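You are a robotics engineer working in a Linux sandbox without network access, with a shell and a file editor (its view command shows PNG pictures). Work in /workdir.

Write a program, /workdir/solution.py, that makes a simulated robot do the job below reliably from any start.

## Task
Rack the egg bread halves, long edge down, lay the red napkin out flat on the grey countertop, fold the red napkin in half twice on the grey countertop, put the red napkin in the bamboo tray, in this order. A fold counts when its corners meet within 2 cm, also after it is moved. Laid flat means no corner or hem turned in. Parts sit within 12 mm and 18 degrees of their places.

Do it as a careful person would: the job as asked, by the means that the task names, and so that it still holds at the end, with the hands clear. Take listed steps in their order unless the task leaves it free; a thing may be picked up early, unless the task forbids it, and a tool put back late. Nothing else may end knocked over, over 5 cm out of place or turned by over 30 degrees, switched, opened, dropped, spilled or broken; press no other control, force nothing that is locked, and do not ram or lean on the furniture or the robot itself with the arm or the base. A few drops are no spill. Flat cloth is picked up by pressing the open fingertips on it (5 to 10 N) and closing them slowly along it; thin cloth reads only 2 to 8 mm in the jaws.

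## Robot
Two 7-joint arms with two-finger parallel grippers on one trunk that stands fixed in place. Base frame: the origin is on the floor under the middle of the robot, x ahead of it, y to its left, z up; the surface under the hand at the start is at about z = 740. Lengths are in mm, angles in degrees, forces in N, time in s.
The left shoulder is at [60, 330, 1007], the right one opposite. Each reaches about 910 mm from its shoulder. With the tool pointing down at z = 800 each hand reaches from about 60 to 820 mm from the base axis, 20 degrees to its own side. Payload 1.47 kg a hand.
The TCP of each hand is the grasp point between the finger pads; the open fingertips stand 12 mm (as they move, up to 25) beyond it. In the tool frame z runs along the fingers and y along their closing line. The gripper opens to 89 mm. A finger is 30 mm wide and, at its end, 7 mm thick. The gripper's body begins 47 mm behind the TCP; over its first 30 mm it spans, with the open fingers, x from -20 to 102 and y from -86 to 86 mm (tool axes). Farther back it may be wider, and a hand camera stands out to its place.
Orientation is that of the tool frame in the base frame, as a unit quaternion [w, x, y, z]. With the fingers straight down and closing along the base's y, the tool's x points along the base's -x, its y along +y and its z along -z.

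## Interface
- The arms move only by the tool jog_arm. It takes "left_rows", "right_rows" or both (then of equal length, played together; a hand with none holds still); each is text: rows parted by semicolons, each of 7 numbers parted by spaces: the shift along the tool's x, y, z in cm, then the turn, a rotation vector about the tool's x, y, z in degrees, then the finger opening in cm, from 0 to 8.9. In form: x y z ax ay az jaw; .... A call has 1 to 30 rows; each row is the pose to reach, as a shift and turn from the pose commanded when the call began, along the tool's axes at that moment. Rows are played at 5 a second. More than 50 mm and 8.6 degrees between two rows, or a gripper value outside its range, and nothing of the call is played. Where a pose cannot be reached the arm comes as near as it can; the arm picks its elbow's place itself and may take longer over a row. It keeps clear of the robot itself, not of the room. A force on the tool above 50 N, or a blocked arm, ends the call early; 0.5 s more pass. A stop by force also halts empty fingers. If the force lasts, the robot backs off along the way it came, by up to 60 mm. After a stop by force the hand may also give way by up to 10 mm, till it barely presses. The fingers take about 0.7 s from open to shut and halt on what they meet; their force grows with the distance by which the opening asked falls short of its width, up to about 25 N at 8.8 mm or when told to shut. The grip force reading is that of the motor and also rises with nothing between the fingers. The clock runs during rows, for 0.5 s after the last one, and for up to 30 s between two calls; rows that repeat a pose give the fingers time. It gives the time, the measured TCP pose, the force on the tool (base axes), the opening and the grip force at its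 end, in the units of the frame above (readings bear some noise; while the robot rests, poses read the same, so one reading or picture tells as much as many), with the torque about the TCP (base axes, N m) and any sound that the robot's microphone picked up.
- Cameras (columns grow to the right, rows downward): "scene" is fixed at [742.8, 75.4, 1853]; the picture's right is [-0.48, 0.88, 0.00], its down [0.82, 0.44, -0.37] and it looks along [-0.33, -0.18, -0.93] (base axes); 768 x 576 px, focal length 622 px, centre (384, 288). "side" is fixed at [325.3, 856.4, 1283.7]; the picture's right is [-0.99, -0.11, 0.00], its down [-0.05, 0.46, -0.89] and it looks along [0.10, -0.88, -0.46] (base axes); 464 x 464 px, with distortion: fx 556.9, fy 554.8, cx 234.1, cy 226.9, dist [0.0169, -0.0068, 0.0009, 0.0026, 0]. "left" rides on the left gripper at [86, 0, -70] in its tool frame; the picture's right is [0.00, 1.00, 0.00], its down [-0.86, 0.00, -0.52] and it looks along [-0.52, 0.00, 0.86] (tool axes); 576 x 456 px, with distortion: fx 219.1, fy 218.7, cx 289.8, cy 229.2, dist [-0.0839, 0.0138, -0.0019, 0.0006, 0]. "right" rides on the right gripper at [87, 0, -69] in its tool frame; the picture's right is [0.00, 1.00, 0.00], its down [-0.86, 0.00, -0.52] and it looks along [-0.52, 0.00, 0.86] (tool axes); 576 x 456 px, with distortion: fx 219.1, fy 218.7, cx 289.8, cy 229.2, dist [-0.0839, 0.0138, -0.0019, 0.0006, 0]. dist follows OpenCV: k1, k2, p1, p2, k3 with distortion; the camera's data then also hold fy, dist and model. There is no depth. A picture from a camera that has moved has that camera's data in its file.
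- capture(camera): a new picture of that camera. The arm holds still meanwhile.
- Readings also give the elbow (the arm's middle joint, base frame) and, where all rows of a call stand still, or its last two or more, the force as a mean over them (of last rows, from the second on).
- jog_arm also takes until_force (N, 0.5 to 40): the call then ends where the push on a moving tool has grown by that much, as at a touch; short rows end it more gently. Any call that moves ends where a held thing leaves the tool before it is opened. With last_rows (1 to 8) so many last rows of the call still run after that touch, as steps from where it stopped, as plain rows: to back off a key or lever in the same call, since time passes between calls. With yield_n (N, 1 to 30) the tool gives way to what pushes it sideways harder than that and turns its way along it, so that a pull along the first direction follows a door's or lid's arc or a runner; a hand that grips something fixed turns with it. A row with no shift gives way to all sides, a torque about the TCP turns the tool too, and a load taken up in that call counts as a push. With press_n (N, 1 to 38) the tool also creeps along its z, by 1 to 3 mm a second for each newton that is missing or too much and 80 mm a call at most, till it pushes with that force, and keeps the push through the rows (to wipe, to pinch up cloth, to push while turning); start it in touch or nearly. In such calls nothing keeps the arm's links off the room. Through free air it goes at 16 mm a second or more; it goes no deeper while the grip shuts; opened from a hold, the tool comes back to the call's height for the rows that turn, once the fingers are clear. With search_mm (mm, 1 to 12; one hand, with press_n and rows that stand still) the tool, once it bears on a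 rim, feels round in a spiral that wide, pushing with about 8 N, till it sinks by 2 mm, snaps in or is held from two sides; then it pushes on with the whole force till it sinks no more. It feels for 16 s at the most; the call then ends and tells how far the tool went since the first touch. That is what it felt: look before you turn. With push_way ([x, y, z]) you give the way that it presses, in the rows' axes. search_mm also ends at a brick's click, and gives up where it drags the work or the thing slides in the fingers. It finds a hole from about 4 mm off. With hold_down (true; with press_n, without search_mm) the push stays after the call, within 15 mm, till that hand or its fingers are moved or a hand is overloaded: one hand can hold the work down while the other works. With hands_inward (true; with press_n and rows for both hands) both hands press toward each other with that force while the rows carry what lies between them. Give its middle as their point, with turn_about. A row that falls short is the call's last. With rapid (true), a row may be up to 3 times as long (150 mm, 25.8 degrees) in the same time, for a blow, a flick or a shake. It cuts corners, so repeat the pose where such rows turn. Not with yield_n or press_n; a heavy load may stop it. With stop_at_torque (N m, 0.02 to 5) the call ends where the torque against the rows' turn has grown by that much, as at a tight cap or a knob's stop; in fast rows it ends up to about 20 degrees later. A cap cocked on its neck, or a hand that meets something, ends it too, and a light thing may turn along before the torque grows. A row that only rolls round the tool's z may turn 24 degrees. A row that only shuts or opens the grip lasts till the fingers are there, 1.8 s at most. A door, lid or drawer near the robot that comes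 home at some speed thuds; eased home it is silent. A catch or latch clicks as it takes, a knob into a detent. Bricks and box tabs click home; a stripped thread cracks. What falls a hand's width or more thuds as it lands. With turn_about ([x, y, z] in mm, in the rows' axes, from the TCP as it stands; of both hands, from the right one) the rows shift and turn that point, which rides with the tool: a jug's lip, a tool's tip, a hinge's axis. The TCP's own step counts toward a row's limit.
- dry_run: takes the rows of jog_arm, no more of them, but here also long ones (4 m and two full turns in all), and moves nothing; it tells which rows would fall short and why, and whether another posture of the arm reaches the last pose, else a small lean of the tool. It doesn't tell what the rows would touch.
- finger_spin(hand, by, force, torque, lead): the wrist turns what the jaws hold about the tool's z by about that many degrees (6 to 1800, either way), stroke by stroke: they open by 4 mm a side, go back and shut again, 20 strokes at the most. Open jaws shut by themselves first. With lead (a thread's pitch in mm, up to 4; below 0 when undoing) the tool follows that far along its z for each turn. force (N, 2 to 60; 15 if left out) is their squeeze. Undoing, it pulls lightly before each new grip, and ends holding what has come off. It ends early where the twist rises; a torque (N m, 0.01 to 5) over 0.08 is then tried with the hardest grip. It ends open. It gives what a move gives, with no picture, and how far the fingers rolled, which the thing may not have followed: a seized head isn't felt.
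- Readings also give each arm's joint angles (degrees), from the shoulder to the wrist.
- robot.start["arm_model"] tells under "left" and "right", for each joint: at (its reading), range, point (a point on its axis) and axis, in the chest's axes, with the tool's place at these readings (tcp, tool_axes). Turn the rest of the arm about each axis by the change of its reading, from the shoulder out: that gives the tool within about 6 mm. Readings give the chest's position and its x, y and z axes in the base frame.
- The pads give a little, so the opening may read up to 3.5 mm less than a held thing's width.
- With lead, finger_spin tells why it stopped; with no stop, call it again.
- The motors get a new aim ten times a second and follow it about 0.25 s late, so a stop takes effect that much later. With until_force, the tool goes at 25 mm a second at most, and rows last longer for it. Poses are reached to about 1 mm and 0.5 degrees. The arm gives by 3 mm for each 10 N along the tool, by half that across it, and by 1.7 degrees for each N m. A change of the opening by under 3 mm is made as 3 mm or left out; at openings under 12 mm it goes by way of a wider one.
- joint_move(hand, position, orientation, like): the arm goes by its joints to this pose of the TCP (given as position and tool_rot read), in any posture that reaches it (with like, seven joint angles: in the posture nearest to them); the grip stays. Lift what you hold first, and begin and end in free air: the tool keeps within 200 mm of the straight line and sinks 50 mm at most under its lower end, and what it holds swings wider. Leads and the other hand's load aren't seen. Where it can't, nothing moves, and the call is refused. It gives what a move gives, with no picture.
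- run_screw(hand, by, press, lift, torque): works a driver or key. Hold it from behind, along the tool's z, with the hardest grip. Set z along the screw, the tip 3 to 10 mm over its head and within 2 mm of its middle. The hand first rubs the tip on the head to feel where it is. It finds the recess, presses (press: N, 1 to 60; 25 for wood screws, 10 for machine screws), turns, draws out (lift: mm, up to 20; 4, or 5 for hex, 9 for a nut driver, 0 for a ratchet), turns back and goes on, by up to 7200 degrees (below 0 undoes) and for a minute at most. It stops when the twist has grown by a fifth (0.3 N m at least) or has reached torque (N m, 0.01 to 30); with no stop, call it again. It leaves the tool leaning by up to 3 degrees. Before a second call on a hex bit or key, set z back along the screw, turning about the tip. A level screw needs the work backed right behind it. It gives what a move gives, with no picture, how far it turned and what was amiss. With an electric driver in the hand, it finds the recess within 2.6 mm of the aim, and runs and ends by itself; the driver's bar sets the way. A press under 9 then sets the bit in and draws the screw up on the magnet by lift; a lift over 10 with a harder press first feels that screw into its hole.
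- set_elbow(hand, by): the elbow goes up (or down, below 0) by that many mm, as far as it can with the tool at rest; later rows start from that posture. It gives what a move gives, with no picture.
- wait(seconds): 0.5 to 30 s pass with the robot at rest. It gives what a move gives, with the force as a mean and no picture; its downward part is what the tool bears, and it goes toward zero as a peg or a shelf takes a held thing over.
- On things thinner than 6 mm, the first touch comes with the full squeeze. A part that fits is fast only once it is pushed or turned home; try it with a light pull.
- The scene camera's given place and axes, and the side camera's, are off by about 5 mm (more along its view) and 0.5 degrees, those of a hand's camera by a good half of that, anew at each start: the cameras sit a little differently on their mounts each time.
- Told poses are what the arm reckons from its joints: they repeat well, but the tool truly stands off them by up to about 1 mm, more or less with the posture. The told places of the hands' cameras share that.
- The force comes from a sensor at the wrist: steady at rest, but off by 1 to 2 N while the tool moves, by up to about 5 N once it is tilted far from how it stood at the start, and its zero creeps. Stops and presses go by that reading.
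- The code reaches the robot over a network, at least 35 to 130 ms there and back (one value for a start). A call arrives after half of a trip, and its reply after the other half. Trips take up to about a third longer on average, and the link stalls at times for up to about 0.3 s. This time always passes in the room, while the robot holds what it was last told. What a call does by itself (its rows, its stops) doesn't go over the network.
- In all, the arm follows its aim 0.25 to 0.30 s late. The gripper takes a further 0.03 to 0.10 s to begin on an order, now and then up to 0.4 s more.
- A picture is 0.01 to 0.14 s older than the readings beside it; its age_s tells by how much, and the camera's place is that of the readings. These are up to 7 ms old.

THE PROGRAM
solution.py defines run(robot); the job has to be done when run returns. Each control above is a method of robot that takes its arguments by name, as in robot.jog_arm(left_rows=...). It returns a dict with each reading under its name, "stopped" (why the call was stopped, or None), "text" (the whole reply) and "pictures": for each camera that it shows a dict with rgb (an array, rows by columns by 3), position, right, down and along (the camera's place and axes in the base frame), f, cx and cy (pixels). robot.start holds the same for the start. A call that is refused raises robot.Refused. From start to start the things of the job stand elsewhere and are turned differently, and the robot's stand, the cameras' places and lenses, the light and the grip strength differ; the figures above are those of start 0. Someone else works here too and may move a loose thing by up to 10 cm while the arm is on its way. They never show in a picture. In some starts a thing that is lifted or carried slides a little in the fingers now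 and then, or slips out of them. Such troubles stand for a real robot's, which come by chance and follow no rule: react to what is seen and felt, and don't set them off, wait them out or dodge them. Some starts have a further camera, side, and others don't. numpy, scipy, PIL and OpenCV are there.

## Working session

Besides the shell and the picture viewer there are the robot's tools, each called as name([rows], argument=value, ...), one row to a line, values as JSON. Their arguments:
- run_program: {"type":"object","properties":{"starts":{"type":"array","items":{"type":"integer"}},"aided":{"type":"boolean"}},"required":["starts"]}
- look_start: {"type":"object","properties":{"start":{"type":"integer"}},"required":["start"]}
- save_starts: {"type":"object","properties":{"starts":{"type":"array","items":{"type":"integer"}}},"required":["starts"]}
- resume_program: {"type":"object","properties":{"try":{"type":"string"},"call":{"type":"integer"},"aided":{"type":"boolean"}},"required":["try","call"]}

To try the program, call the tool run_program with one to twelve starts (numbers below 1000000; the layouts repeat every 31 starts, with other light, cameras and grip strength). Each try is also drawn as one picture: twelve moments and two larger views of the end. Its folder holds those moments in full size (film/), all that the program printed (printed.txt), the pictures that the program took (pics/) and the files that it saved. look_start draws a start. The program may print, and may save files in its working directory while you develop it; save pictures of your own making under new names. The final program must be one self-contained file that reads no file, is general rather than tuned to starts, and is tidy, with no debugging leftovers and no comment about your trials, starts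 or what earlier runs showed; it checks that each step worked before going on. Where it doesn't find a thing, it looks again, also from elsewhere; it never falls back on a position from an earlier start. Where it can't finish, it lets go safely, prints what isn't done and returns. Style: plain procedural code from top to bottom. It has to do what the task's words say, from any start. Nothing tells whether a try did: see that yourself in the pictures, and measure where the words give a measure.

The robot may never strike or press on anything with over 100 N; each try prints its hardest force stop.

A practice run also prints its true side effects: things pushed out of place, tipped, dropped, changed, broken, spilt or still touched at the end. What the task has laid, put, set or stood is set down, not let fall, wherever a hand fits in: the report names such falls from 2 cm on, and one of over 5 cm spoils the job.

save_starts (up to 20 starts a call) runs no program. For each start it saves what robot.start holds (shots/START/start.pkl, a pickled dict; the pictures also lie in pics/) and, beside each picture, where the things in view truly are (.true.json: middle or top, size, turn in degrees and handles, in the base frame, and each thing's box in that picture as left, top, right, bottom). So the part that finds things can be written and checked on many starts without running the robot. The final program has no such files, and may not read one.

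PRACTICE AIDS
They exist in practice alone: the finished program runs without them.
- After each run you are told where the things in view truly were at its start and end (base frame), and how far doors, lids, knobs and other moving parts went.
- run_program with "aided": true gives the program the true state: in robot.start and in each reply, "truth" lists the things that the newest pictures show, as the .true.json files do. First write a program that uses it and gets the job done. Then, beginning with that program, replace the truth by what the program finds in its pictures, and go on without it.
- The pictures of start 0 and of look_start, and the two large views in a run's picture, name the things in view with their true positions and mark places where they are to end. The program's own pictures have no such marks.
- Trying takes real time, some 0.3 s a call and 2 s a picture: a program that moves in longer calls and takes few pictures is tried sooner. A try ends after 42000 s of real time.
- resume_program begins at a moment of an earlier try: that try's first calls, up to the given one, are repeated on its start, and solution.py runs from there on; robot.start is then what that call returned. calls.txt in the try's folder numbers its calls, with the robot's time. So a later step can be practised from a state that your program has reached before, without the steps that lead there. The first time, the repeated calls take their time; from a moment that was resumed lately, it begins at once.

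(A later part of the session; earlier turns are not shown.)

```bash
cd /workdir; cat src/g_folds.py
```

```text
# ---------------------------------------------------------------- folding
#
# For each fold the napkin is lifted along its middle line, so that its halves hang side by side, and laid down again.

Edge = collections.namedtuple('Edge', 'xy tangent colour pale')


def hem_between(start, end):
    """The hem from one corner to the next: its middle, its heading, its colour and which way its pale end lies."""
    return Edge((start.xy + end.xy) / 2, heading(end.xy - start.xy), start.place[1], 1 if start.place[0] else -1)


def aim_at(robot, edges, depth, width, aside=0):
    """Hovers over the middle of each edge and finds it anew by the checks; returns the grips, or None if it has moved."""
    def grip_for(xy, tangent):
        return Grip(xy + depth * unit(tangent + 90) + aside * unit(tangent), tangent - 90, width)

    move(robot, {hand: over(hand, grip_for(edge.xy, edge.tangent), 62) for hand, edge in edges.items()}, hold=1)
    grips = {}
    for hand, edge in edges.items():
        along, inward = unit(edge.tangent), unit(edge.tangent + 90)
        sought = edge.xy + edge.pale * (PERIOD - STRIPE) / 2 * along
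        found = marks(look(robot, hand), sought, 15, [(HEMS[0][0], edge.colour)], edge.tangent + np.arange(-6, 7, 2), pitch=1.0, size=38)
        log('  aim', hand, found and (round(found[0].score, 2), (found[0].xy - sought).round().tolist())) #DEV
        if not found or abs((found[0].xy - sought) @ along) > 11:
            say('  NO AIM', hand, found and (round(found[0].score, 2), (found[0].xy - sought).round().tolist())) #DEV
            return None
        shift = found[0].xy - sought
        grips[hand] = grip_for(edge.xy + shift @ along * along + np.clip(shift @ inward, -5, 4) * inward, (found[0].yaw + edge.tangent) / 2)
    return grips


def fold_once(robot, corners):
    """Folds the flat napkin so that its crease lies on the near side."""
    hems = {'right': hem_between(*corners[:2]), 'left': hem_between(*corners[2:])}
    for _ in range(3):
        grips = aim_at(robot, hems, 15, 40)
        if not grips:
            break
        gather(robot, grips)
        hems = {hand: hem for hand, hem in hems.items() if not has_cloth(hand, 1.3)}
        if not hems:
            break
        say('  missed', *hems) #DEV
    if hems:
        return let_go(robot)
    gap = length((position('left') - position('right'))[:2])
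    crease = room['work'] - (125, 0)

    def both(back, z, lean):
        return {hand: reaching(hand, crease + (back, SIDES[hand] * gap / 2), z, 90 * SIDES[hand], (-lean, 0)) for hand in HANDS}

    if not (move(robot, {hand: at(z=900) for hand in HANDS}, step=25) and together(robot, [both(260, 945, 0)], step=25, turn=5, hold=1)
            and together(robot, [both(215, 905, 0), both(150, 885, 5), both(25, 776, 25), both(0, 772, 25)], step=22)):
        say('  fold 1 stopped', now['stopped']) #DEV
        return let_go(robot)
    move(robot, {hand: at(z=774, jaw=18) for hand in HANDS}, hold=2)
    together(robot, [both(-30, 820, 25), both(-20, 870, 10)], step=20)
    room['napkin'] = crease + (78, 0)
    return True


def crease_of(robot, corners):
    """Looks at the halved napkin; returns its crease if its corners meet, else None."""
    pictures, cloth = view_napkin(robot)
    middle, long, short, yaw = box_of(cloth)
    far = unit(wrap(yaw - 90, 180))
    tops = [marks(pictures[hand], middle + far * short / 2 + SIDES[hand] * long / 2 * unit(heading(far) + 90), 22, [corner.place],
                  heading(far) + 180 + (SIDES[hand] - 1) * 45 + np.arange(-9, 10, 3), least=0.5)
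            for hand, corner in (('right', corners[1]), ('left', corners[2]))]
    say('half', round(long), round(short), [round(t[0].score, 2) for t in tops if t], true_half()) #DEV
    if not all(tops) or long > SIDE + 16 or not SIDE / 2 - 8 < short < SIDE / 2 + 12:
        return None
    hem = hem_between(tops[0][0], tops[1][0])
    return Edge(hem.xy - far * ((hem.xy - middle) @ far + short / 2), heading(far) - 90, SIDE - hem.colour, -hem.pale)


def clamp(robot, hand, xy, yaw, lean):
    """Closes a hand on a ridge of cloth, with the fingertips just clear of the countertop."""
    move(robot, {hand: at(xy, TABLE + 77, yaw, lean, 44)})
    move(robot, {hand: at(z=TABLE + 7 + tip_length(44))}, step=25, hold=1)
    play(robot, {hand: [[0, 0, tip_length(44) - tip_length(jaw), 0, 0, k % 2, jaw]
                        for k, jaw in enumerate([*np.linspace(44, 0, 8)[1:], 0, 0, 0])]})
    squeeze(robot, [hand])
    return has_cloth(hand)


def pinch_crease(robot, crease):
    """The left hand pinches up both layers at the middle of the crease; it spreads out again a pinch of one layer."""
    for depth in (17, 11, 20, 14, 17):
        grips = aim_at(robot, {'left': crease}, depth, 50, -3)
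        if not grips:
            return False
        gather(robot, grips)
        room['M'] = room.get('M', []) + [opening('left')] #DEV
        if 2.45 < opening('left') < 5:
            return True
        dwell(robot, ['left'], 2, press_n=4)
        play(robot, {'left': [[0, 0, tip_length(0) - tip_length(jaw), 0, 0, k % 2, jaw]
                              for k, jaw in enumerate(np.linspace(0, 50, 10)[1:])]}, press_n=4)
        move(robot, {'left': at(z=800)}, step=15)
    say('  M failed', room.pop('M')) #DEV
    return False


def fold_again(robot, crease):
    """Folds the halved napkin: the left hand raises the middle of the crease, and the right takes the ridge that forms."""
    far = unit(crease.tangent + 90)
    repose(robot, 'right', reaching('right', crease.xy + 195 * far, 900, heading(far), 8 * far))
    repose(robot, 'left', at(crease.xy + 10 * far, 880, heading(-far), (0, 0)))
    if not pinch_crease(robot, crease):
        return False
    peak = position('left')[:2] - 35 * far
    move(robot, {'left': at(peak, 800, lean=-15 * far), 'right': at(crease.xy + 150 * far, 850)}, step=10, hold=1)
    look(robot, 'right') #DEV
    if not (has_cloth('left') and clamp(robot, 'right', peak + 105 * far, heading(far), 4 * far)):
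        say('  no ridge', opening('left'), opening('right')) #DEV
        return let_go(robot)
    say('  M', room.pop('M'), 'E', opening('right')) #DEV
    span = position('left') - position('right')
    slope = math.degrees(math.asin(span[2] / length(span)))
    rest, gap = length(span) * unit(0.4 * slope)[::-1]
    leans = {'left': -15 - 0.6 * slope, 'right': 4 - 0.6 * slope}

    def both(centre, z, along, lean=0):
        return {hand: at(centre - SIDES[hand] * gap / 2 * along, z + (hand == 'left') * rest * min((z - 770) / 90, 1),
                         heading(-SIDES[hand] * along), leans[hand] * along + (0, -lean)) for hand in HANDS}

    end, ahead = room['work'] + (-70, -140), unit(0)
    if not (together(robot, [both((position('left') + position('right'))[:2] / 2, 860, far)], step=20)
            and together(robot, [both(end + (0, 260), 930, ahead)], step=22, turn=5, hold=1)
            and together(robot, [both(end + (0, back), z, ahead, lean)
                                 for back, z, lean in ((215, 890, 0), (130, 868, 0), (25, 785, 20), (0, 778, 20))], step=22)):
        say('  fold 2 stopped', now['stopped']) #DEV
        return let_go(robot)
    dwell(robot, HANDS, 2, 26)
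    together(robot, [both(end - (0, 45), 825, ahead, 20), both(end - (0, 30), 890, ahead, 10)], step=18)
    move(robot, {'left': at(position('left')[:2] + (-20, 170), 940, -140, (0, 0)), 'right': at(position('right')[:2] + (20, 0), 920, lean=(0, 0))})
    room['napkin'] = end + (10, 78)
    return True


def quarter_of(robot):
    """Looks at the twice folded napkin; returns its middle, its heading and its size, and whether its corners meet."""
    pictures, cloth = view_napkin(robot)
    middle, long, short, yaw = box_of(cloth)
    yaw = wrap(yaw, 90)
    size = np.ptp(cloth @ level(yaw)[:2, :2], axis=0)
    tip = middle + level(yaw)[:2, :2] @ size / 2
    top = marks(pictures['left'], tip, 16, CORNERS, yaw + 180 + np.arange(-9, 10, 3), least=0.5)
    say('quarter', size.round(), round(yaw), top and (round(top[0].score, 2), (top[0].xy - tip).round().tolist()), true_quarter()) #DEV
    return middle, yaw, size, bool(top) and SIDE / 2 - 8 < short and long < SIDE / 2 + 19


# ---------------------------------------------------------------- into the tray

def take_edge(robot, middle, yaw, size):
    """With one fingertip on the countertop beside the last crease, the other draws that crease up against it."""
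    grip = Grip(middle - (size[1] / 2 - 1) * unit(yaw + 90), yaw, 30)
    repose(robot, 'right', at(grip.xy, 900, yaw, (0, 0)))
    move(robot, {'right': over('right', grip, 60)}, hold=1)
    seen, _, quality = fit_lying(look(robot, 'right'), 'cloth', np.array([*size, 6]), 4, middle, yaw)
    if quality < 0.5 or length(seen - middle) > 10:
        say('  MOVED', (seen - middle).round(), quality) #DEV
        return False
    move(robot, {'right': over('right', grip, 7)}, step=25)
    dwell(robot, ['right'], 3, press_n=6)
    play(robot, {'right': [[0, (max(jaw, 5) - grip.width) / 2, tip_length(grip.width) - tip_length(jaw), 0, 0, 0, jaw]
                           for jaw in np.linspace(grip.width, 0, 11)[1:]]}, press_n=6)
    play(robot, {'right': [[0, 0, -rise, 0, 0, 0, 0] for rise in (1.5, 3, 4, 4, 4)]})
    squeeze(robot, ['right'])
    say('  edge', opening('right'), (seen - middle).round(), round(quality, 2)) #DEV
    return has_cloth('right', 2.45)


def track_tray(picture):
    """Renews the tray's place from a near picture; False if it is not seen."""
    clear = {**picture, 'seen': picture['seen'] * ~grown(closed(picture['red'] > 0.5, 12), 8)}
    middle, yaw, quality = find_lying(clear, 'warm', TRAY, 20, room['tray'][0], 260)
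    log('  tray', middle.round(), round(yaw), round(quality, 2)) #DEV
    if quality > 0.55:
        room['tray'] = middle, wrap(yaw, 90)
    else: say('  TRAY NOT SEEN', quality) #DEV
    return quality > 0.55


def view_tray(robot):
    """Looks into the tray from above with the empty right hand."""
    for _ in range(3):
        middle, yaw = room['tray']
        move(robot, {'right': at(z=max(position('right')[2], 880), jaw=88)})
        repose(robot, 'right', reaching('right', middle + (0, 20), 930, yaw + 90))
        picture = look(robot, 'right')
        if not track_tray(picture):
            room['tray'] = search(robot, tray_in) or room['tray']
        if length(room['tray'][0] - middle) < 25:
            break
    return picture


def put_in_tray(robot):
    """Carries the folded napkin by its last crease to the tray and draws it in over the rim, which keeps its layers straight."""
    start, out = position('right')[:2], axes_of('right')[:2, 1]
    move(robot, {'right': [at(start + 10 * out, 812), at(start - 20 * out, 900), at(z=990)]}, step=22)
    for _ in range(3):
        middle, yaw = room['tray']
        move(robot, {'right': reaching('right', middle + (-30, 70), 990, yaw + 90, 12 * unit(yaw))}, step=30, turn=5, hold=2)
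        if not (has_cloth('right') and track_tray(look(robot, 'right'))) or length(room['tray'][0] - middle) < 25:
            break
    if not has_cloth('right'):
        return let_go(robot)
    middle, yaw = room['tray']
    path = [at(middle + along * unit(yaw), z, yaw + 90, lean * unit(yaw)) for along, z, lean in
            ((-140, 985, 22), (-150, 935, 22), (-100, 930, 22), (-55, 910, 22), (-15, 875, 22), (15, 830, 22), (45, 795, 20), (80, 783, 20))]
    ok = move(robot, {'right': path[:2]}, step=22, hold=1)
    if not ok: say('  SHORT of start', position('right') - path[1][:3], now['stopped']) #DEV
    look(robot, 'scene'); room['hang'] = true_in_tray() #DEV
    ok = move(robot, {'right': path[2:]}, step=14)
    if not ok: say('  SHORT of end', position('right') - path[-1][:3], now['stopped']) #DEV
    dwell(robot, ['right'], 2, 26)
    move(robot, {'right': [pose(position('right') - 45 * axes_of('right')[:, 2]), at(middle + (0, 20), 930, lean=(0, 0))]}, step=22)


def lies_in_tray(robot):
    """Whether the napkin lies folded and square in the middle of the tray."""
    picture = view_tray(robot)
    middle, yaw = room['tray']
    offsets = plane((0, 0), TRAY[0] / 2 - 10, 0, 1.5)
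    points = spot(middle, TABLE + 9) + offsets @ level(yaw).T
    parts = blobs(opened((sample(picture, 'warm', points) < 0.5) & (sample(picture, 'seen', points) > 0.5), 3), 4000)
    if not parts:
        say('TRAY empty') #DEV
        return False
    centre, long, short, turn = box_of(offsets[parts[0]])
    filled = parts[0].sum() * 1.5 ** 2 / (long * short)
    say('TRAY', centre.round(), round(long), round(short), round(wrap(turn, 90)), round(filled, 2), 'true', true_tray()) #DEV
    return length(centre) < 12 and abs(wrap(turn, 90)) < 15 and SIDE / 2 - 10 < short and long < SIDE / 2 + 19 and filled > 0.88


def fetch(robot):
    """Finds the napkin, and if it lies in or on the tray, brings it back to the working place."""
    found = search(robot, napkin_in)
    if not found:
        raise Trouble('the napkin was not found')
    room['napkin'] = found[0]
    for _ in range(3):
        if np.abs(room['napkin'] - room['tray'][0]).max() > 210:
            return
        stand_aside(robot, 'left')
        picture = view_tray(robot)
        middle, yaw = room['tray']
        offsets = plane((0, 0), 260, 0, 2)
        points = spot(middle, TABLE + 10) + offsets @ level(yaw).T
        depth = ndimage.distance_transform_edt(closed(sample(picture, 'red', points) * sample(picture, 'seen', points) > 0.5, 4))
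        depth[np.abs(np.abs(offsets).max(-1) - TRAY[0] / 2) < 45] = 0
        if depth.max() < 4:
            return
        grip = Grip(points.reshape(-1, 3)[depth.argmax(), :2], yaw + 90, 44)
        move(robot, {'right': over('right', grip, 90)})
        if pinch(robot, {'right': grip}, 14):
            end = room['work'] + (-30, 60)
            move(robot, {'right': [at(z=1100), reaching('right', end - (0, 200), 1100, 45)]}, step=30, turn=5)
            move(robot, {'right': [reaching('right', end - (0, 180), 930), reaching('right', end, 790), reaching('right', end, 770)]}, step=25)
            room['napkin'] = room['work'] - (30, 20)
        let_go(robot)
```

```bash
cd /workdir; cat src/h_job.py src/dev_log.py; cat tools/off.py
```

```text
# ---------------------------------------------------------------- the job

def napkin_round(robot, to_do, last):
    """Goes once through the napkin's steps, for as long as they work, and strikes each off the list."""
    fetch(robot)
    corners = flatten(robot)
    to_do.pop(0)
    crease = fold_once(robot, corners) and crease_of(robot, corners)
    if not (crease and fold_again(robot, crease)):
        return
    for _ in range(3):
        *lie, neat = quarter_of(robot)
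        if not (neat or last):
            return
        stand_aside(robot, 'left')
        if take_edge(robot, *lie):
            break
        let_go(robot)
    else:
        return
    put_in_tray(robot)
    if lies_in_tray(robot):
        to_do.clear()


def run(robot):
    note(robot.start)
    jaws.update({hand: min(opening(hand), 88) for hand in HANDS})
    breads, napkin_steps = len(SLOTS), ['lay the napkin flat', 'fold it twice and put it in the tray']
    to_do = list(napkin_steps)
    try:
        survey(robot)
        if not room.get('skip'): #DEV
            breads = rack_breads(robot)
        say('bread', breads, now['time']) #DEV
        room['work'] = np.array([np.clip(room['front'] + 190, 520, 565), max(75, room['rack'][0][1] + 385)])
        for rounds_left in reversed(range(ROUNDS)):
            to_do = list(napkin_steps)
            napkin_round(robot, to_do, rounds_left == 0)
            if not to_do:
                break
    except (Trouble, robot.Refused) as trouble:
        print('Stopped:', trouble)
        put_back(robot)
        let_go(robot)
    for hand in HANDS:
        stand_aside(robot, hand)
    to_do = [f'rack {breads} of the bread halves'] * bool(breads) + to_do
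    print('Not done: ' + '; '.join(to_do) if to_do else 'Done.')


# ---------------------------------------------------------------- DEV
import os, time, traceback, builtins, pickle
START = int(os.getcwd().split('start')[-1].split('_')[0])
LOG = open('log.txt', 'a'); T0 = time.time(); TRUTH = {}
def log(*a): builtins.print(*a, file=LOG, flush=True)
def say(*a): builtins.print(*a); log('##', *a)
class Spy:
    def __init__(s, r): s.r = r; s.Refused = r.Refused; s.start = r.start; s.n = 0; s.truth(r.start)
    def truth(s, r):
        T = r.get('truth') or []
        for t in T:
            o = TRUTH.get(t['name'])
            if o and t['name'] in ('toast rack', 'bamboo tray') and length(np.subtract(o['centre'], t['centre'])) > 6: say('TRUTHMOVE', t['name'], o['centre'], o['yaw'], t['centre'], t['yaw'], now['time'])
            TRUTH[t['name']] = t
        B = [t for t in T if 'bread' in t['name']]
        if B: TRUTH['breads'] = B
        return T
    def __getattr__(s, name):
        def f(**kw):
            try: r = getattr(s.r, name)(**kw)
            except s.Refused as e: log('REFUSED', name, str(e)[:200]); raise
            s.n += 1; T = s.truth(r)
            fr = [f for f in traceback.extract_stack()[:-1] if f.name not in ('play', 'move', 'dwell', 'look', 'cap', 'repose', 'f', 'run', '<module>', '<dictcomp>', '<listcomp>', '_run_code', '_run_module_as_main')][-1]; who = fr.name
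            if name == 'capture':
                with open('caps.pkl', 'ab') as fh: pickle.dump(dict(n=s.n, who=who, line=fr.lineno, camera=kw['camera'], now={k: v for k, v in now.items() if k not in ('truth', 'text')}, truth=T, greys=dict(greys), mounts=dict(mounts), room=dict(room)), fh)
            ex = {k: v for k, v in kw.items() if not k.endswith('_rows') and k not in ('position', 'orientation', 'like')}
            line = f"{s.n} {time.time()-T0:.0f}s t={r.get('time')} {who} {name[:3]} {' '.join(f'{k}={v}' for k, v in ex.items())}"
            if name != 'capture':
                for h in HANDS:
                    if (h + '_rows' in kw or kw.get('hand') == h) and h + '_position' in r:
                        w, x, y, z = r[h + '_tool_rot']; yw, ln = yaw_and_lean(Rotation.from_quat([x, y, z, w]).as_matrix())
                        line += f" |{h[0]} {np.round(r[h+'_position']).astype(int).tolist()} y{yw:.0f} l{ln[0]:.0f},{ln[1]:.0f} F{np.round(r[h+'_force'],1).tolist()} j{r[h+'_opening']}/{r[h+'_grasp_force']} q7={r[h+'_joint angles'][6]:.0f}".replace(', ', ',')
                        if 'press_n' in kw: line += f" T{np.round(Rotation.from_quat([x, y, z, w]).as_matrix().T @ r[h+'_torque'],2).tolist()}".replace(', ', ',')
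            elif any(t['name'] == 'red napkin' for t in T): line += f" nap {nap()} {TRUTH['red napkin']['lies_open']}"
            if r.get('stopped'): line += ' STOP ' + r['stopped'][:90]
            if 'sound' in r.get('text', '') : line += ' SOUND ' + r['text'][r['text'].index('sound'):][:60]
            log(line)
            return r
        return f
def nap(): return str(np.array(TRUTH['red napkin']['own_corners']).astype(int).tolist()).replace(', ', ',')
def ncorners(): return np.array(TRUTH['red napkin']['own_corners'], float)
def spread():
    C = ncorners(); return round(max(np.linalg.norm(a - b) for a in C for b in C))
def has_truth(): return 'red napkin' in TRUTH
def lies_open(): return TRUTH['red napkin']['lies_open'] if has_truth() else ''
def pairs(): return sorted(round(length(a - b)) for a, b in itertools.combinations(ncorners(), 2))
def true_flat(): return (pairs()[0], int(ncorners()[:, 2].max())) if has_truth() else ''
def true_half(): return pairs()[:2] if has_truth() else ''
def true_quarter(): return f'{spread()} ' + str((ncorners() - spot(ncorners().mean(0), 741)).round().astype(int).tolist()).replace(', ', ',') if has_truth() else ''
def true_in_tray(): return ((ncorners() - spot(room['tray'][0], 745)) @ level(room['tray'][1])).round().astype(int).tolist() if has_truth() else ''
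def true_tray():
    if not has_truth(): return ''
    t = TRUTH['bamboo tray']; log('hang', room.get('hang'))
    return f"{spread()} {str(true_in_tray()).replace(', ', ',')} {((np.array(TRUTH['red napkin']['centre'][:2]) - t['centre'][:2]) @ level(room['tray'][1])[:2, :2]).round()} {TRUTH['red napkin']['top_z']}"
def true_slot(slot):
    if 'breads' not in TRUTH: return ()
    r = TRUTH['toast rack']; yaw = room['rack'][1] + wrap(r['yaw'] - room['rack'][1], 180)
    seat = spot(np.array(r['centre'][:2]) + unit(yaw + 90) * SLOTS[slot], 771)
    t = min(TRUTH['breads'], key=lambda t: length(np.array(t['centre']) - seat))
    return *((np.array(t['centre']) - seat) @ level(yaw)).round().astype(int).tolist(), t['tilt']
def restore(run, n):
    fh = open(f'/workdir/runs/{run}/caps.pkl', 'rb'); best = None
    while True:
        try: r = pickle.load(fh)
        except EOFError: break
        if r['n'] <= n: best = r
    greys.update(best['greys']); mounts.update(best['mounts']); room.update(best['room'])
    now['arm_model'] = best['now']['arm_model']; now['chest position'] = best['now']['chest position']
    for t in best['truth']: TRUTH[t['name']] = t
job = main = run
def run(robot):
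    robot = Spy(robot); note(robot.start)
    if 'arm_model' not in now: now['arm_model'] = {'left': {'point': [[60, 330, 0]]}, 'right': {'point': [[60, -330, 0]]}}
    if 'left_position' not in now: note(robot.wait(seconds=0.5))
    for h in HANDS: jaws[h] = 0 if opening(h) < 9 else min(88, opening(h))
    try: main(robot); log('END', now['time'])
    except Exception as e: say('EXC', repr(e)[:100], [(f.name, f.lineno) for f in traceback.extract_tb(e.__traceback__)][-4:])
import sys,glob,json,os,pickle; sys.path.insert(0,'/workdir/tools')
import vis
for f in sorted(glob.glob('/workdir/src/[a-c]_*.py'))+sorted(glob.glob('/workdir/src/[e-y]_*.py')): exec(compile(open(f).read(),f,'exec'))
def truth(n):
    T=json.load(open(f'/workdir/shots/{n}/pics/000_scene.true.json')); return T if isinstance(T,list) else T['things']
def begin(n):
    s=pickle.load(open(f'/workdir/shots/{n}/start.pkl','rb')); now.clear(); note(s); greys.clear(); mounts.clear()
    return {c:develop(p,c) for c,p in s['pictures'].items()}
def caps(run,cam=None,who=None):
    """yields (record, developed picture getter) for the captures of a run"""
    R=[]; fh=open(f'/workdir/runs/{run}/caps.pkl','rb')
    while True:
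        try: R.append(pickle.load(fh))
        except EOFError: break
    fs=[f for f in sorted(glob.glob(f'/workdir/runs/{run}/pics/*.png'),key=lambda f:int(os.path.basename(f).split('_')[0])) if '/000_' not in f][-len(R):]
    for r,f in zip(R,fs): r['file']=f; r['run']=run
    return [r for r in R if (cam is None or r['camera']==cam) and (who is None or who in r['who'])]
def dev(r):
    now.update(r['now']); greys.clear(); greys.update(r['greys']); mounts.clear(); mounts.update(r['mounts']); room.update(r['room'])
    return develop(vis.load(r['file']),r['camera'])
def show(m): return np.ascontiguousarray(np.swapaxes(m,0,1)[::-1,::-1])
def save(ims,cols,name='a'): cv2.imwrite(f'/workdir/view/{name}.png',vis.grid(ims,cols))
def draw(ps,c,half,pitch,ms=(),T=None,label=''):
    P=plane(c,half,741,pitch); im=None
    for p in ps:
        a=sample(p,'rgb',P)
        if im is None: im=a
        else:
            m=(P[...,1]<c[1]); im[m]=a[m]
    im=show(im)[:,:,::-1].copy()
    px=lambda q:(int((half-(q[1]-c[1]))/pitch),int((half-(q[0]-c[0]))/pitch))
    if T is not None:
        for q in T: cv2.circle(im,px(q),4,(0,255,0),1)
    for m in ms:
        col=(255,255,0) if m.place in CORNERS else (0,255,255)
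        cv2.line(im,px(m.xy),px(m.xy+20*unit(m.yaw)),col,1); cv2.line(im,px(m.xy),px(m.xy+20*unit(m.yaw+90)),col,1)
        if m.score: cv2.putText(im,'%d%s'%(m.score*100,''.join('P' if v==0 else 'R' if v==SIDE else '' for v in m.place)),px(m.xy-14*unit(m.yaw+90)+(0,10)),0,0.4,col,1)
    cv2.putText(im,label,(5,16),0,0.5,(255,255,0),1)
    return im
def ntruth(r): 
    T=[t for t in r['truth'] if t['name']=='red napkin']; return T[0] if T else None
```

```bash
cd /workdir; cat src/e_eyes.py src/f_cloth.py
```

```text
# ---------------------------------------------------------------- seeing the napkin
#
# The napkin is checked, with a pale stripe along two of its hems and red squares along the other two.
# A place on it is measured from the corner between the pale hems. A mark is such a place with the way in from it.

PERIOD, STRIPE = 33.0, 10.0
CORNERS = [(a, b) for a in (0, SIDE) for b in (0, SIDE)]
HEMS = [((SIDE + PERIOD + STRIPE) / 2, b) for b in (0, SIDE)]
Mark = collections.namedtuple('Mark', 'score xy yaw place')


def pattern(place, along, inward):
    """The tone of napkin and countertop at offsets from a place on the napkin's rim."""
    a, b = (start + (-offset if start == SIDE else offset) for start, offset in zip(place, (along, inward)))
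    pale = sum(ramp(np.abs(wrap(c - STRIPE / 2, PERIOD)), STRIPE / 2 + 2.6, STRIPE / 2 - 2.6) for c in (a, b))
    depth = np.minimum(np.minimum(a, SIDE - a), np.minimum(b, SIDE - b))
    return (np.log1p(np.interp(pale, [0, 1, 2], [8.8, 2.6, 1.1]) * ramp(depth, -2.6, 2.6)) / math.log(11)).astype(np.float32)


def marks(picture, centre, half, places, yaws=range(0, 360, 6), pitch=2.0, size=42, least=0.6):
    """Where these corners, or places on a hem, lie bare on the countertop; the best first."""
    first = -10 if places[0] in CORNERS else -size / 2 - 2
    along, inward = np.meshgrid(first + np.arange(0, size + 8 + 2 * (first == -10), pitch), np.arange(-10, size, pitch))
    grid, found = plane((0, 0), half + 50, 0, pitch), []
    tones = {place: pattern(place, along, inward) for place in places}
    for yaw in yaws:
        points = spot(centre, TABLE + 2) + grid @ level(yaw).T
        image = sample(picture, 'tone', points)
        power, hidden = (cv2.boxFilter(layer, -1, along.shape[::-1], anchor=(0, 0), normalize=False)[:1 - along.shape[0], :1 - along.shape[1]]
                         for layer in (image * image, 1 - sample(picture, 'seen', points)))
        for place, tone in tones.items():
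            energy = (tone * tone).sum()
            shared = cv2.matchTemplate(image, tone, cv2.TM_CCORR)
            gain = np.clip(shared / energy, 0.8, 1.1)
            misfit = np.sqrt(np.maximum(power - 2 * gain * shared + gain * gain * energy, 0) / energy) / gain
            score = 1 - misfit - 5 * hidden / tone.size
            for row, column in np.argwhere((score > least) & (score == cv2.dilate(score, disc(3)))):
                xy = points[row, column, :2] - first * unit(yaw) + 10 * unit(yaw + 90)
                if np.abs(xy - centre).max() < half:
                    found.append(Mark(float(score[row, column]), xy, yaw, place))
    return apart(found)


def apart(found):
    """The marks that have no better one close by, the best first."""
    kept = []
    for mark in sorted(found, key=lambda mark: -mark.score):
        if all(length(mark.xy - other.xy) > 18 for other in kept):
            kept.append(mark)
    return kept


def napkin_in(picture):
    points = plane((560, room['lane'] + 350), 560, TABLE + 10, 4)
    parts = blobs(closed(sample(picture, 'red', points) * sample(picture, 'seen', points) > 0.5, 4), 150)
    return [(points[parts[0]].min(0) + points[parts[0]].max(0))[:2] / 2] if parts else None


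def cloth_in(pictures, centre):
    """A grid round the centre and the part of it that the napkin covers, each half as its own hand sees it."""
    points = plane(centre, 280, TABLE + 2, 2)
    left, right = (sample(pictures[hand], 'tone', points) * sample(pictures[hand], 'seen', points) for hand in HANDS)
    tone = np.where(points[..., 1] > centre[1], left, right)
    red = sum(sample(pictures[hand], 'red', points) for hand in HANDS) > 0.5
    parts = [part for part in blobs(opened(closed(tone > 0.4, 4), 2), 600) if red[part].mean() > 0.15]
    return points, ndimage.binary_fill_holes(parts[0]) if parts else None


def view_napkin(robot):
    """Looks at the napkin from both sides; returns the two pictures and the points that it covers."""
    for _ in range(5):
        centre = room['napkin']
        for hand in sorted(HANDS, key=lambda hand: (position(hand)[1] - centre[1]) * SIDES[hand]):
            point = spot(centre + (0, 85 * SIDES[hand]), 935)
            move(robot, {hand: at(z=max(position(hand)[2], 850), jaw=88)})
            repose(robot, hand, at(point, point[2], 90 * SIDES[hand], reach_lean(hand, point)))
        pictures = {hand: look(robot, hand) for hand in HANDS}
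        points, cloth = cloth_in(pictures, centre)
        if cloth is None:
            found = search(robot, napkin_in)
            if not found:
                break
            room['napkin'] = found[0]
            continue
        room['napkin'] = (points[cloth].min(0) + points[cloth].max(0))[:2] / 2
        if length(room['napkin'] - centre) < 45:
            return pictures, points[cloth][:, :2]
    raise Trouble('the napkin was not found')


def marks_on(pictures, cloth, places, least):
    """The marks round the napkin, each from the hand on its side."""
    centre, half = room['napkin'], np.ptp(cloth, axis=0).max() / 2 + 15
    return apart(mark for hand in HANDS for mark in marks(pictures[hand], centre, half, places, least=least)
                 if (mark.xy[1] - centre[1]) * SIDES[hand] > -35 and np.abs(cloth - mark.xy).max(1).min() < 12)


# ---------------------------------------------------------------- handling cloth

Grip = collections.namedtuple('Grip', 'xy yaw width')


def squeeze(robot, hands):
    """Shuts again the jaws that have halted with too little force."""
    weak = [hand for hand in hands if now[hand + '_grasp_force'] < 12]
    if weak:
        play(robot, {hand: [[0, 0, 0, 0, 0, 0, jaw] for jaw in (3.3, 0, 0)] for hand in weak})


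def lean_for(hand, grip):
    """The lean with which a hand gets both fingertips down for this grip; None if it cannot."""
    leans = leans_to_reach(hand, spot(grip.xy, TABLE), grip.yaw, 2)
    fits = leans and length(leans[0]) <= 8 and length(grip.xy - shoulder(hand)[:2]) > 240
    return sum(leans) if fits and abs(wrap(grip.yaw - outward(hand, grip.xy))) < 170 else None


def over(hand, grip, height):
    """The waypoint with the open fingertips this far above the countertop."""
    lean = lean_for(hand, grip)
    axes = frame(grip.yaw, (0, 0) if lean is None else lean)
    tip = spot(grip.xy, TABLE + height + 13 * abs(axes[2, 0]))
    return pose(tip - tip_length(grip.width) * axes[:, 2], axes, grip.width)


def close_along(robot, widths, sideways=None, press=7):
    """Closes the fingers slowly along what they press on; with a side (1 or -1 along y), that finger stays in place."""
    count = int(max(widths.values()) / 5)
    play(robot, {hand: [[0, (sideways[hand] if sideways else 0) * (width - max(jaw, 3)) / 2, tip_length(width) - tip_length(jaw), 0, 0, k % 2, jaw]
                        for k, jaw in enumerate(np.linspace(width, 0, count + 1)[1:])] for hand, width in widths.items()}, press_n=press)
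    play(robot, {hand: [[0, 0, -rise, 0, 0, 0, 0] for rise in (1.5, 3, 4, 4, 4)] for hand in widths})
    squeeze(robot, widths)


def gather(robot, grips, sideways=None, floor=0):
    """Presses the open fingertips on the cloth and pinches it up."""
    move(robot, {hand: over(hand, grip, floor + 30) for hand, grip in grips.items()})
    move(robot, {hand: over(hand, grip, floor + 4) for hand, grip in grips.items()}, step=15)
    dwell(robot, grips, 3, press_n=7)
    close_along(robot, {hand: grip.width for hand, grip in grips.items()}, sideways)


def has_cloth(hand, least=0.7):
    return jaws[hand] == 0 and opening(hand) > least


def pinch(robot, grips, floor=0):
    """Pinches up the cloth, again with a hand that has too little of it; True if all hands have some."""
    poor = grips
    for _ in range(3):
        gather(robot, poor, SIDES, floor)
        poor = {hand: grip for hand, grip in grips.items() if not has_cloth(hand, 1.3)}
        if not poor:
            break
        say('  again', [opening(hand) for hand in poor]) #DEV
    return all(has_cloth(hand) for hand in grips)


def together(robot, steps, **options):
    """Moves the hands through steps, each of which holds a waypoint for every one of them."""
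    return move(robot, {hand: [step[hand] for step in steps] for hand in steps[0]}, **options)


def smooth_off(robot, outwards):
    """Opens the hands while they press lightly, which draws out the pleats that they made."""
    dwell(robot, outwards, 2, press_n=4)
    play(robot, {hand: [[0, np.sign(axes_of(hand)[:2, 1] @ way) * jaw / 2, tip_length(0) - tip_length(jaw), 0, 0, 0, jaw]
                        for jaw in np.linspace(0, 44, 10)[1:]] for hand, way in outwards.items()}, press_n=4)
    move(robot, {hand: [at(z=position(hand)[2] + 15), at(z=850)] for hand in outwards}, step=25)


def let_go(robot):
    """Lowers what cloth the hands hold, opens them and takes them up."""
    holding = [hand for hand in HANDS if has_cloth(hand)]
    if holding:
        move(robot, {hand: reaching(hand, position(hand)[:2], 800) for hand in holding}, step=25)
        move(robot, {hand: at(z=775) for hand in holding}, step=5, until_force=4)
    dwell(robot, HANDS, 2, 40)
    move(robot, {hand: at(z=max(position(hand)[2], 860)) for hand in HANDS})


def tauten(robot, most):
    """Draws the hands apart till the cloth between them is straight; returns their distance."""
    span = (position('left') - position('right'))[:2]
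    way = span / length(span)
    if length(span) < most:
        move(robot, {'left': at(position('right')[:2] + way * most)}, step=3.5, until_force=2.5)
    dwell(robot, HANDS, 2)
    pull = (force('right') - force('left'))[:2] @ way / 2
    return length((position('left') - position('right'))[:2]) - max(pull - 1, 0)


# ---------------------------------------------------------------- laying the napkin flat

Hold = collections.namedtuple('Hold', 'score xy tangent colour end')


def holds_on(pictures, cloth, corners):
    """Places to take the napkin by. A tangent has the cloth on its left; end is -1 or 1 where a hem starts or ends."""
    holds = [Hold(mark.score, mark.xy, mark.yaw, mark.place[1], -1) for mark in corners]
    holds += [Hold(mark.score, mark.xy, mark.yaw - 90, mark.place[0], 1) for mark in corners]
    holds += [Hold(mark.score, mark.xy, mark.yaw, mark.place[1], 0) for mark in marks_on(pictures, cloth, HEMS, 0.79)]
    for way in range(0, 360, 15):
        reach = cloth @ unit(way)
        rim = cloth[reach > reach.max() - 5]
        middle = rim[np.linalg.norm(rim - rim.mean(0), axis=1).argmin()]
        if (np.linalg.norm(cloth - middle + 14 * unit(way), axis=1) < 20).sum() > 240:
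            holds.append(Hold(0.7, middle, way + 90, None, 0))
    return holds


def grip_at(hold, turn=0):
    return Grip(hold.xy - hold.end * 32 * unit(hold.tangent) + 13 * unit(hold.tangent + 90), hold.tangent - 90 + turn, 40)


def on_one_hem(first, last):
    chord = last.xy - first.xy
    bends = wrap(heading(chord) - first.tangent), wrap(last.tangent - heading(chord))
    return (first.end <= 0 <= last.end and {first.colour, last.colour} - {None} != {0, SIDE} and -35 < min(bends) and max(bends) < 80
            and length(chord) < (SIDE + 15) * unit(0.35 * sum(bends))[0])


def best_pair(holds):
    """Grips for both hands on one hem, as far apart as can be, and the way (1 or -1 along x) to lay it down."""
    choices = []
    for first, last in filter(lambda pair: on_one_hem(*pair), itertools.permutations(holds, 2)):
        for way, (right, left) in ((1, (first, last)), (-1, (last, first))):
            grips = {'left': grip_at(left, 90 - 90 * way), 'right': grip_at(right, 90 - 90 * way)}
            span = grips['left'].xy - grips['right'].xy
            twist = abs(wrap(heading(span) - 90))
            if length(span) > 125 and twist < 110:
                sure = sum(900 * (min(hold.score, 0.87) - 0.87) + abs(hold.end) * np.interp(hold.score, [0.74, 0.8], [40, 150]) for hold in (first, last))
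                choices.append((min(length(span), 220) + sure - twist / 2 + 10 * way, grips, way, last.end - first.end))
    for _, grips, way, corners in sorted(choices, key=lambda choice: -choice[0])[:40]:
        if all(lean_for(hand, grips[hand]) is not None for hand in HANDS):
            return grips, way, corners
    return None


def lay_out(robot, grips, way, corners):
    """Lifts the napkin by one hem, draws that straight and lays the napkin down behind it.

    Laid away from the robot, its tail is first drawn up over the countertop's edge, which wipes out turned-in corners.
    """
    move(robot, {hand: over(hand, grip, 110) for hand, grip in grips.items()})
    if not pinch(robot, grips):
        return let_go(robot)
    top, touch = (1110, 1028) if corners == 2 else (1150, 1055)
    end = room['work'] + (150 * way, 0)
    middle, span = (position('left') + position('right'))[:2] / 2, (position('left') - position('right'))[:2]
    high = end - (280 * way, 0)

    def both(centre, z, gap, lean, turned=0.0):
        across = unit(90 + wrap(heading(span) - 90) * turned)
        return {hand: reaching(hand, centre + SIDES[hand] * gap / 2 * across, z, wrap(grips[hand].yaw) * turned, (lean * way, 0))
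                for hand in HANDS}

    gap = length(span)
    rise = [both(middle + (high - middle) * t * t, 770 + (top - 770) * t, gap, 25 * t, 1 - t) for t in (0.25, 0.5, 0.75, 1)]
    if not together(robot, rise, step=35):
        together(robot, rise[-1:], step=35)
    squeeze(robot, [hand for hand in HANDS if has_cloth(hand)])
    if all(has_cloth(hand) for hand in HANDS):
        gap = tauten(robot, SIDE - 30)
    log('  gap', round(length(span)), round(gap), opening('left'), opening('right')) #DEV
    if way > 0:
        start = end[0] - max(room['front'] - 90, 160)
        legs = [(start, top, 25), (start, touch - 60, 25), (start - 140, touch - 70, 25)]
    else:
        legs = [(440, top, 25), (440, touch + 22, 25), (250, touch - 35, 25)]
    path = [both(end - (back * way, 0), z, gap, lean) for back, z, lean in legs + [(110, 865, 12), (25, 790, 0)]]
    path += [both(end - (back * way, 0), z, gap - loose, 0) for back, z, loose in ((12, 782, 6), (0, 768, 30), (0, 767, 0))]
    together(robot, path[:1], step=30, hold=3)
    if not together(robot, path[1:], step=30):
        together(robot, path[-4:], step=30)
    smooth_off(robot, {hand: unit(90 * SIDES[hand]) for hand in HANDS})
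    room['napkin'] = room['work']


def wheel(robot):
    """Rests both hands on the spread napkin and turns it by a quarter, so that another hem comes to the far side."""
    centre = room['napkin']

    def both(turn, z):
        middle = centre + (room['work'] - centre) * (turn + 45) / 90
        return {hand: at(middle + 105 * unit(90 * SIDES[hand] + turn), z, 90 * SIDES[hand] + turn, (0, 0), 30) for hand in HANDS}

    if together(robot, [both(-45, 830), both(-45, 772)], step=30):
        dwell(robot, HANDS, 3, press_n=3)
        together(robot, [both(turn, KEEP) for turn in range(-35, 46, 10)], step=15, turn=5.5, press_n=3)
    move(robot, {hand: at(z=850) for hand in HANDS}, step=25)
    room['napkin'] = room['work']


def pull_over(robot, holds):
    """Pulls the napkin across the working place with one hand, which also draws it out."""
    toward = room['work'] - room['napkin']
    way = unit(heading(toward) if length(toward) > 60 else -90 * np.sign(room['napkin'][1] - room['work'][1] or 1))
    choices = [(hold.score + abs(hold.end) / 10 + (hold.xy - room['napkin']) @ way / 300 - length(hold.xy - shoulder(hand)[:2]) / 5000,
                hand, grip_at(hold)._replace(yaw=easy_yaw(hand, hold.xy, hold.tangent - 90))) for hold in holds for hand in HANDS]
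    choices = [choice for choice in choices if lean_for(*choice[1:]) is not None]
    if not choices:
        raise Trouble('the napkin is out of reach')
    _, hand, grip = max(choices, key=lambda choice: choice[0])
    say('  one hand', hand, grip.xy.round()) #DEV
    stand_aside(robot, 'left' if hand == 'right' else 'right')
    move(robot, {hand: over(hand, grip, 90)})
    if pinch(robot, {hand: grip}):
        end = room['work'] + 120 * way - (30, 0)
        top = 800 if length(toward) > 150 else 960
        move(robot, {hand: [reaching(hand, grip.xy + 15 * way, top), reaching(hand, end - 15 * way, 790), reaching(hand, end, 768)]}, step=25)
        smooth_off(robot, {hand: way})
        room['napkin'] = room['work'] - (30, 0)
    else:
        let_go(robot)


def square_of(corners, cloth):
    """The corners from the near right one round to the near left one if the napkin lies flat and square, else None."""
    corners = sorted(corners[:4], key=lambda mark: heading(mark.xy - room['napkin']))
    if len(corners) < 4 or 4 * len(cloth) < 0.985 * SIDE ** 2:
        return None
    hems = zip(corners, corners[1:] + corners[:1])
    flat = all(-6 < length(end.xy - start.xy) - SIDE < 16 and start.place[1] == end.place[0] for start, end in hems)
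    placed = length(room['napkin'] - room['work']) < 90 and abs(heading(corners[1].xy - corners[0].xy)) < 25
    return corners if flat and placed else None


def flatten(robot):
    """Lays the napkin out flat; returns its corners."""
    way = 0
    story = [] #DEV
    for _ in range(24):
        pictures, cloth = view_napkin(robot)
        corners = marks_on(pictures, cloth, CORNERS, 0.74)
        square = square_of(corners, cloth)
        story.append(lies_open()); log('view', story, [round(100 * m.score) for m in corners]) #DEV
        if square:
            say('flat', *story, [round(100 * m.score) for m in square], true_flat()) #DEV
            return square
        holds = holds_on(pictures, cloth, corners)
        pair = length(room['napkin'] - room['work']) < 360 and best_pair(holds)
        if not pair:
            pull_over(robot, holds)
        elif pair[1] == way == -1 and 4 * len(cloth) > 0.7 * SIDE ** 2:
            story.append('W') #DEV
            wheel(robot)
        else:
            story.append('+-'[pair[1] < 0] + str(pair[2])) #DEV
            lay_out(robot, *pair)
            way = pair[1]
    say('NOT flat', *story) #DEV
    raise Trouble('the napkin does not come to lie flat')
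```

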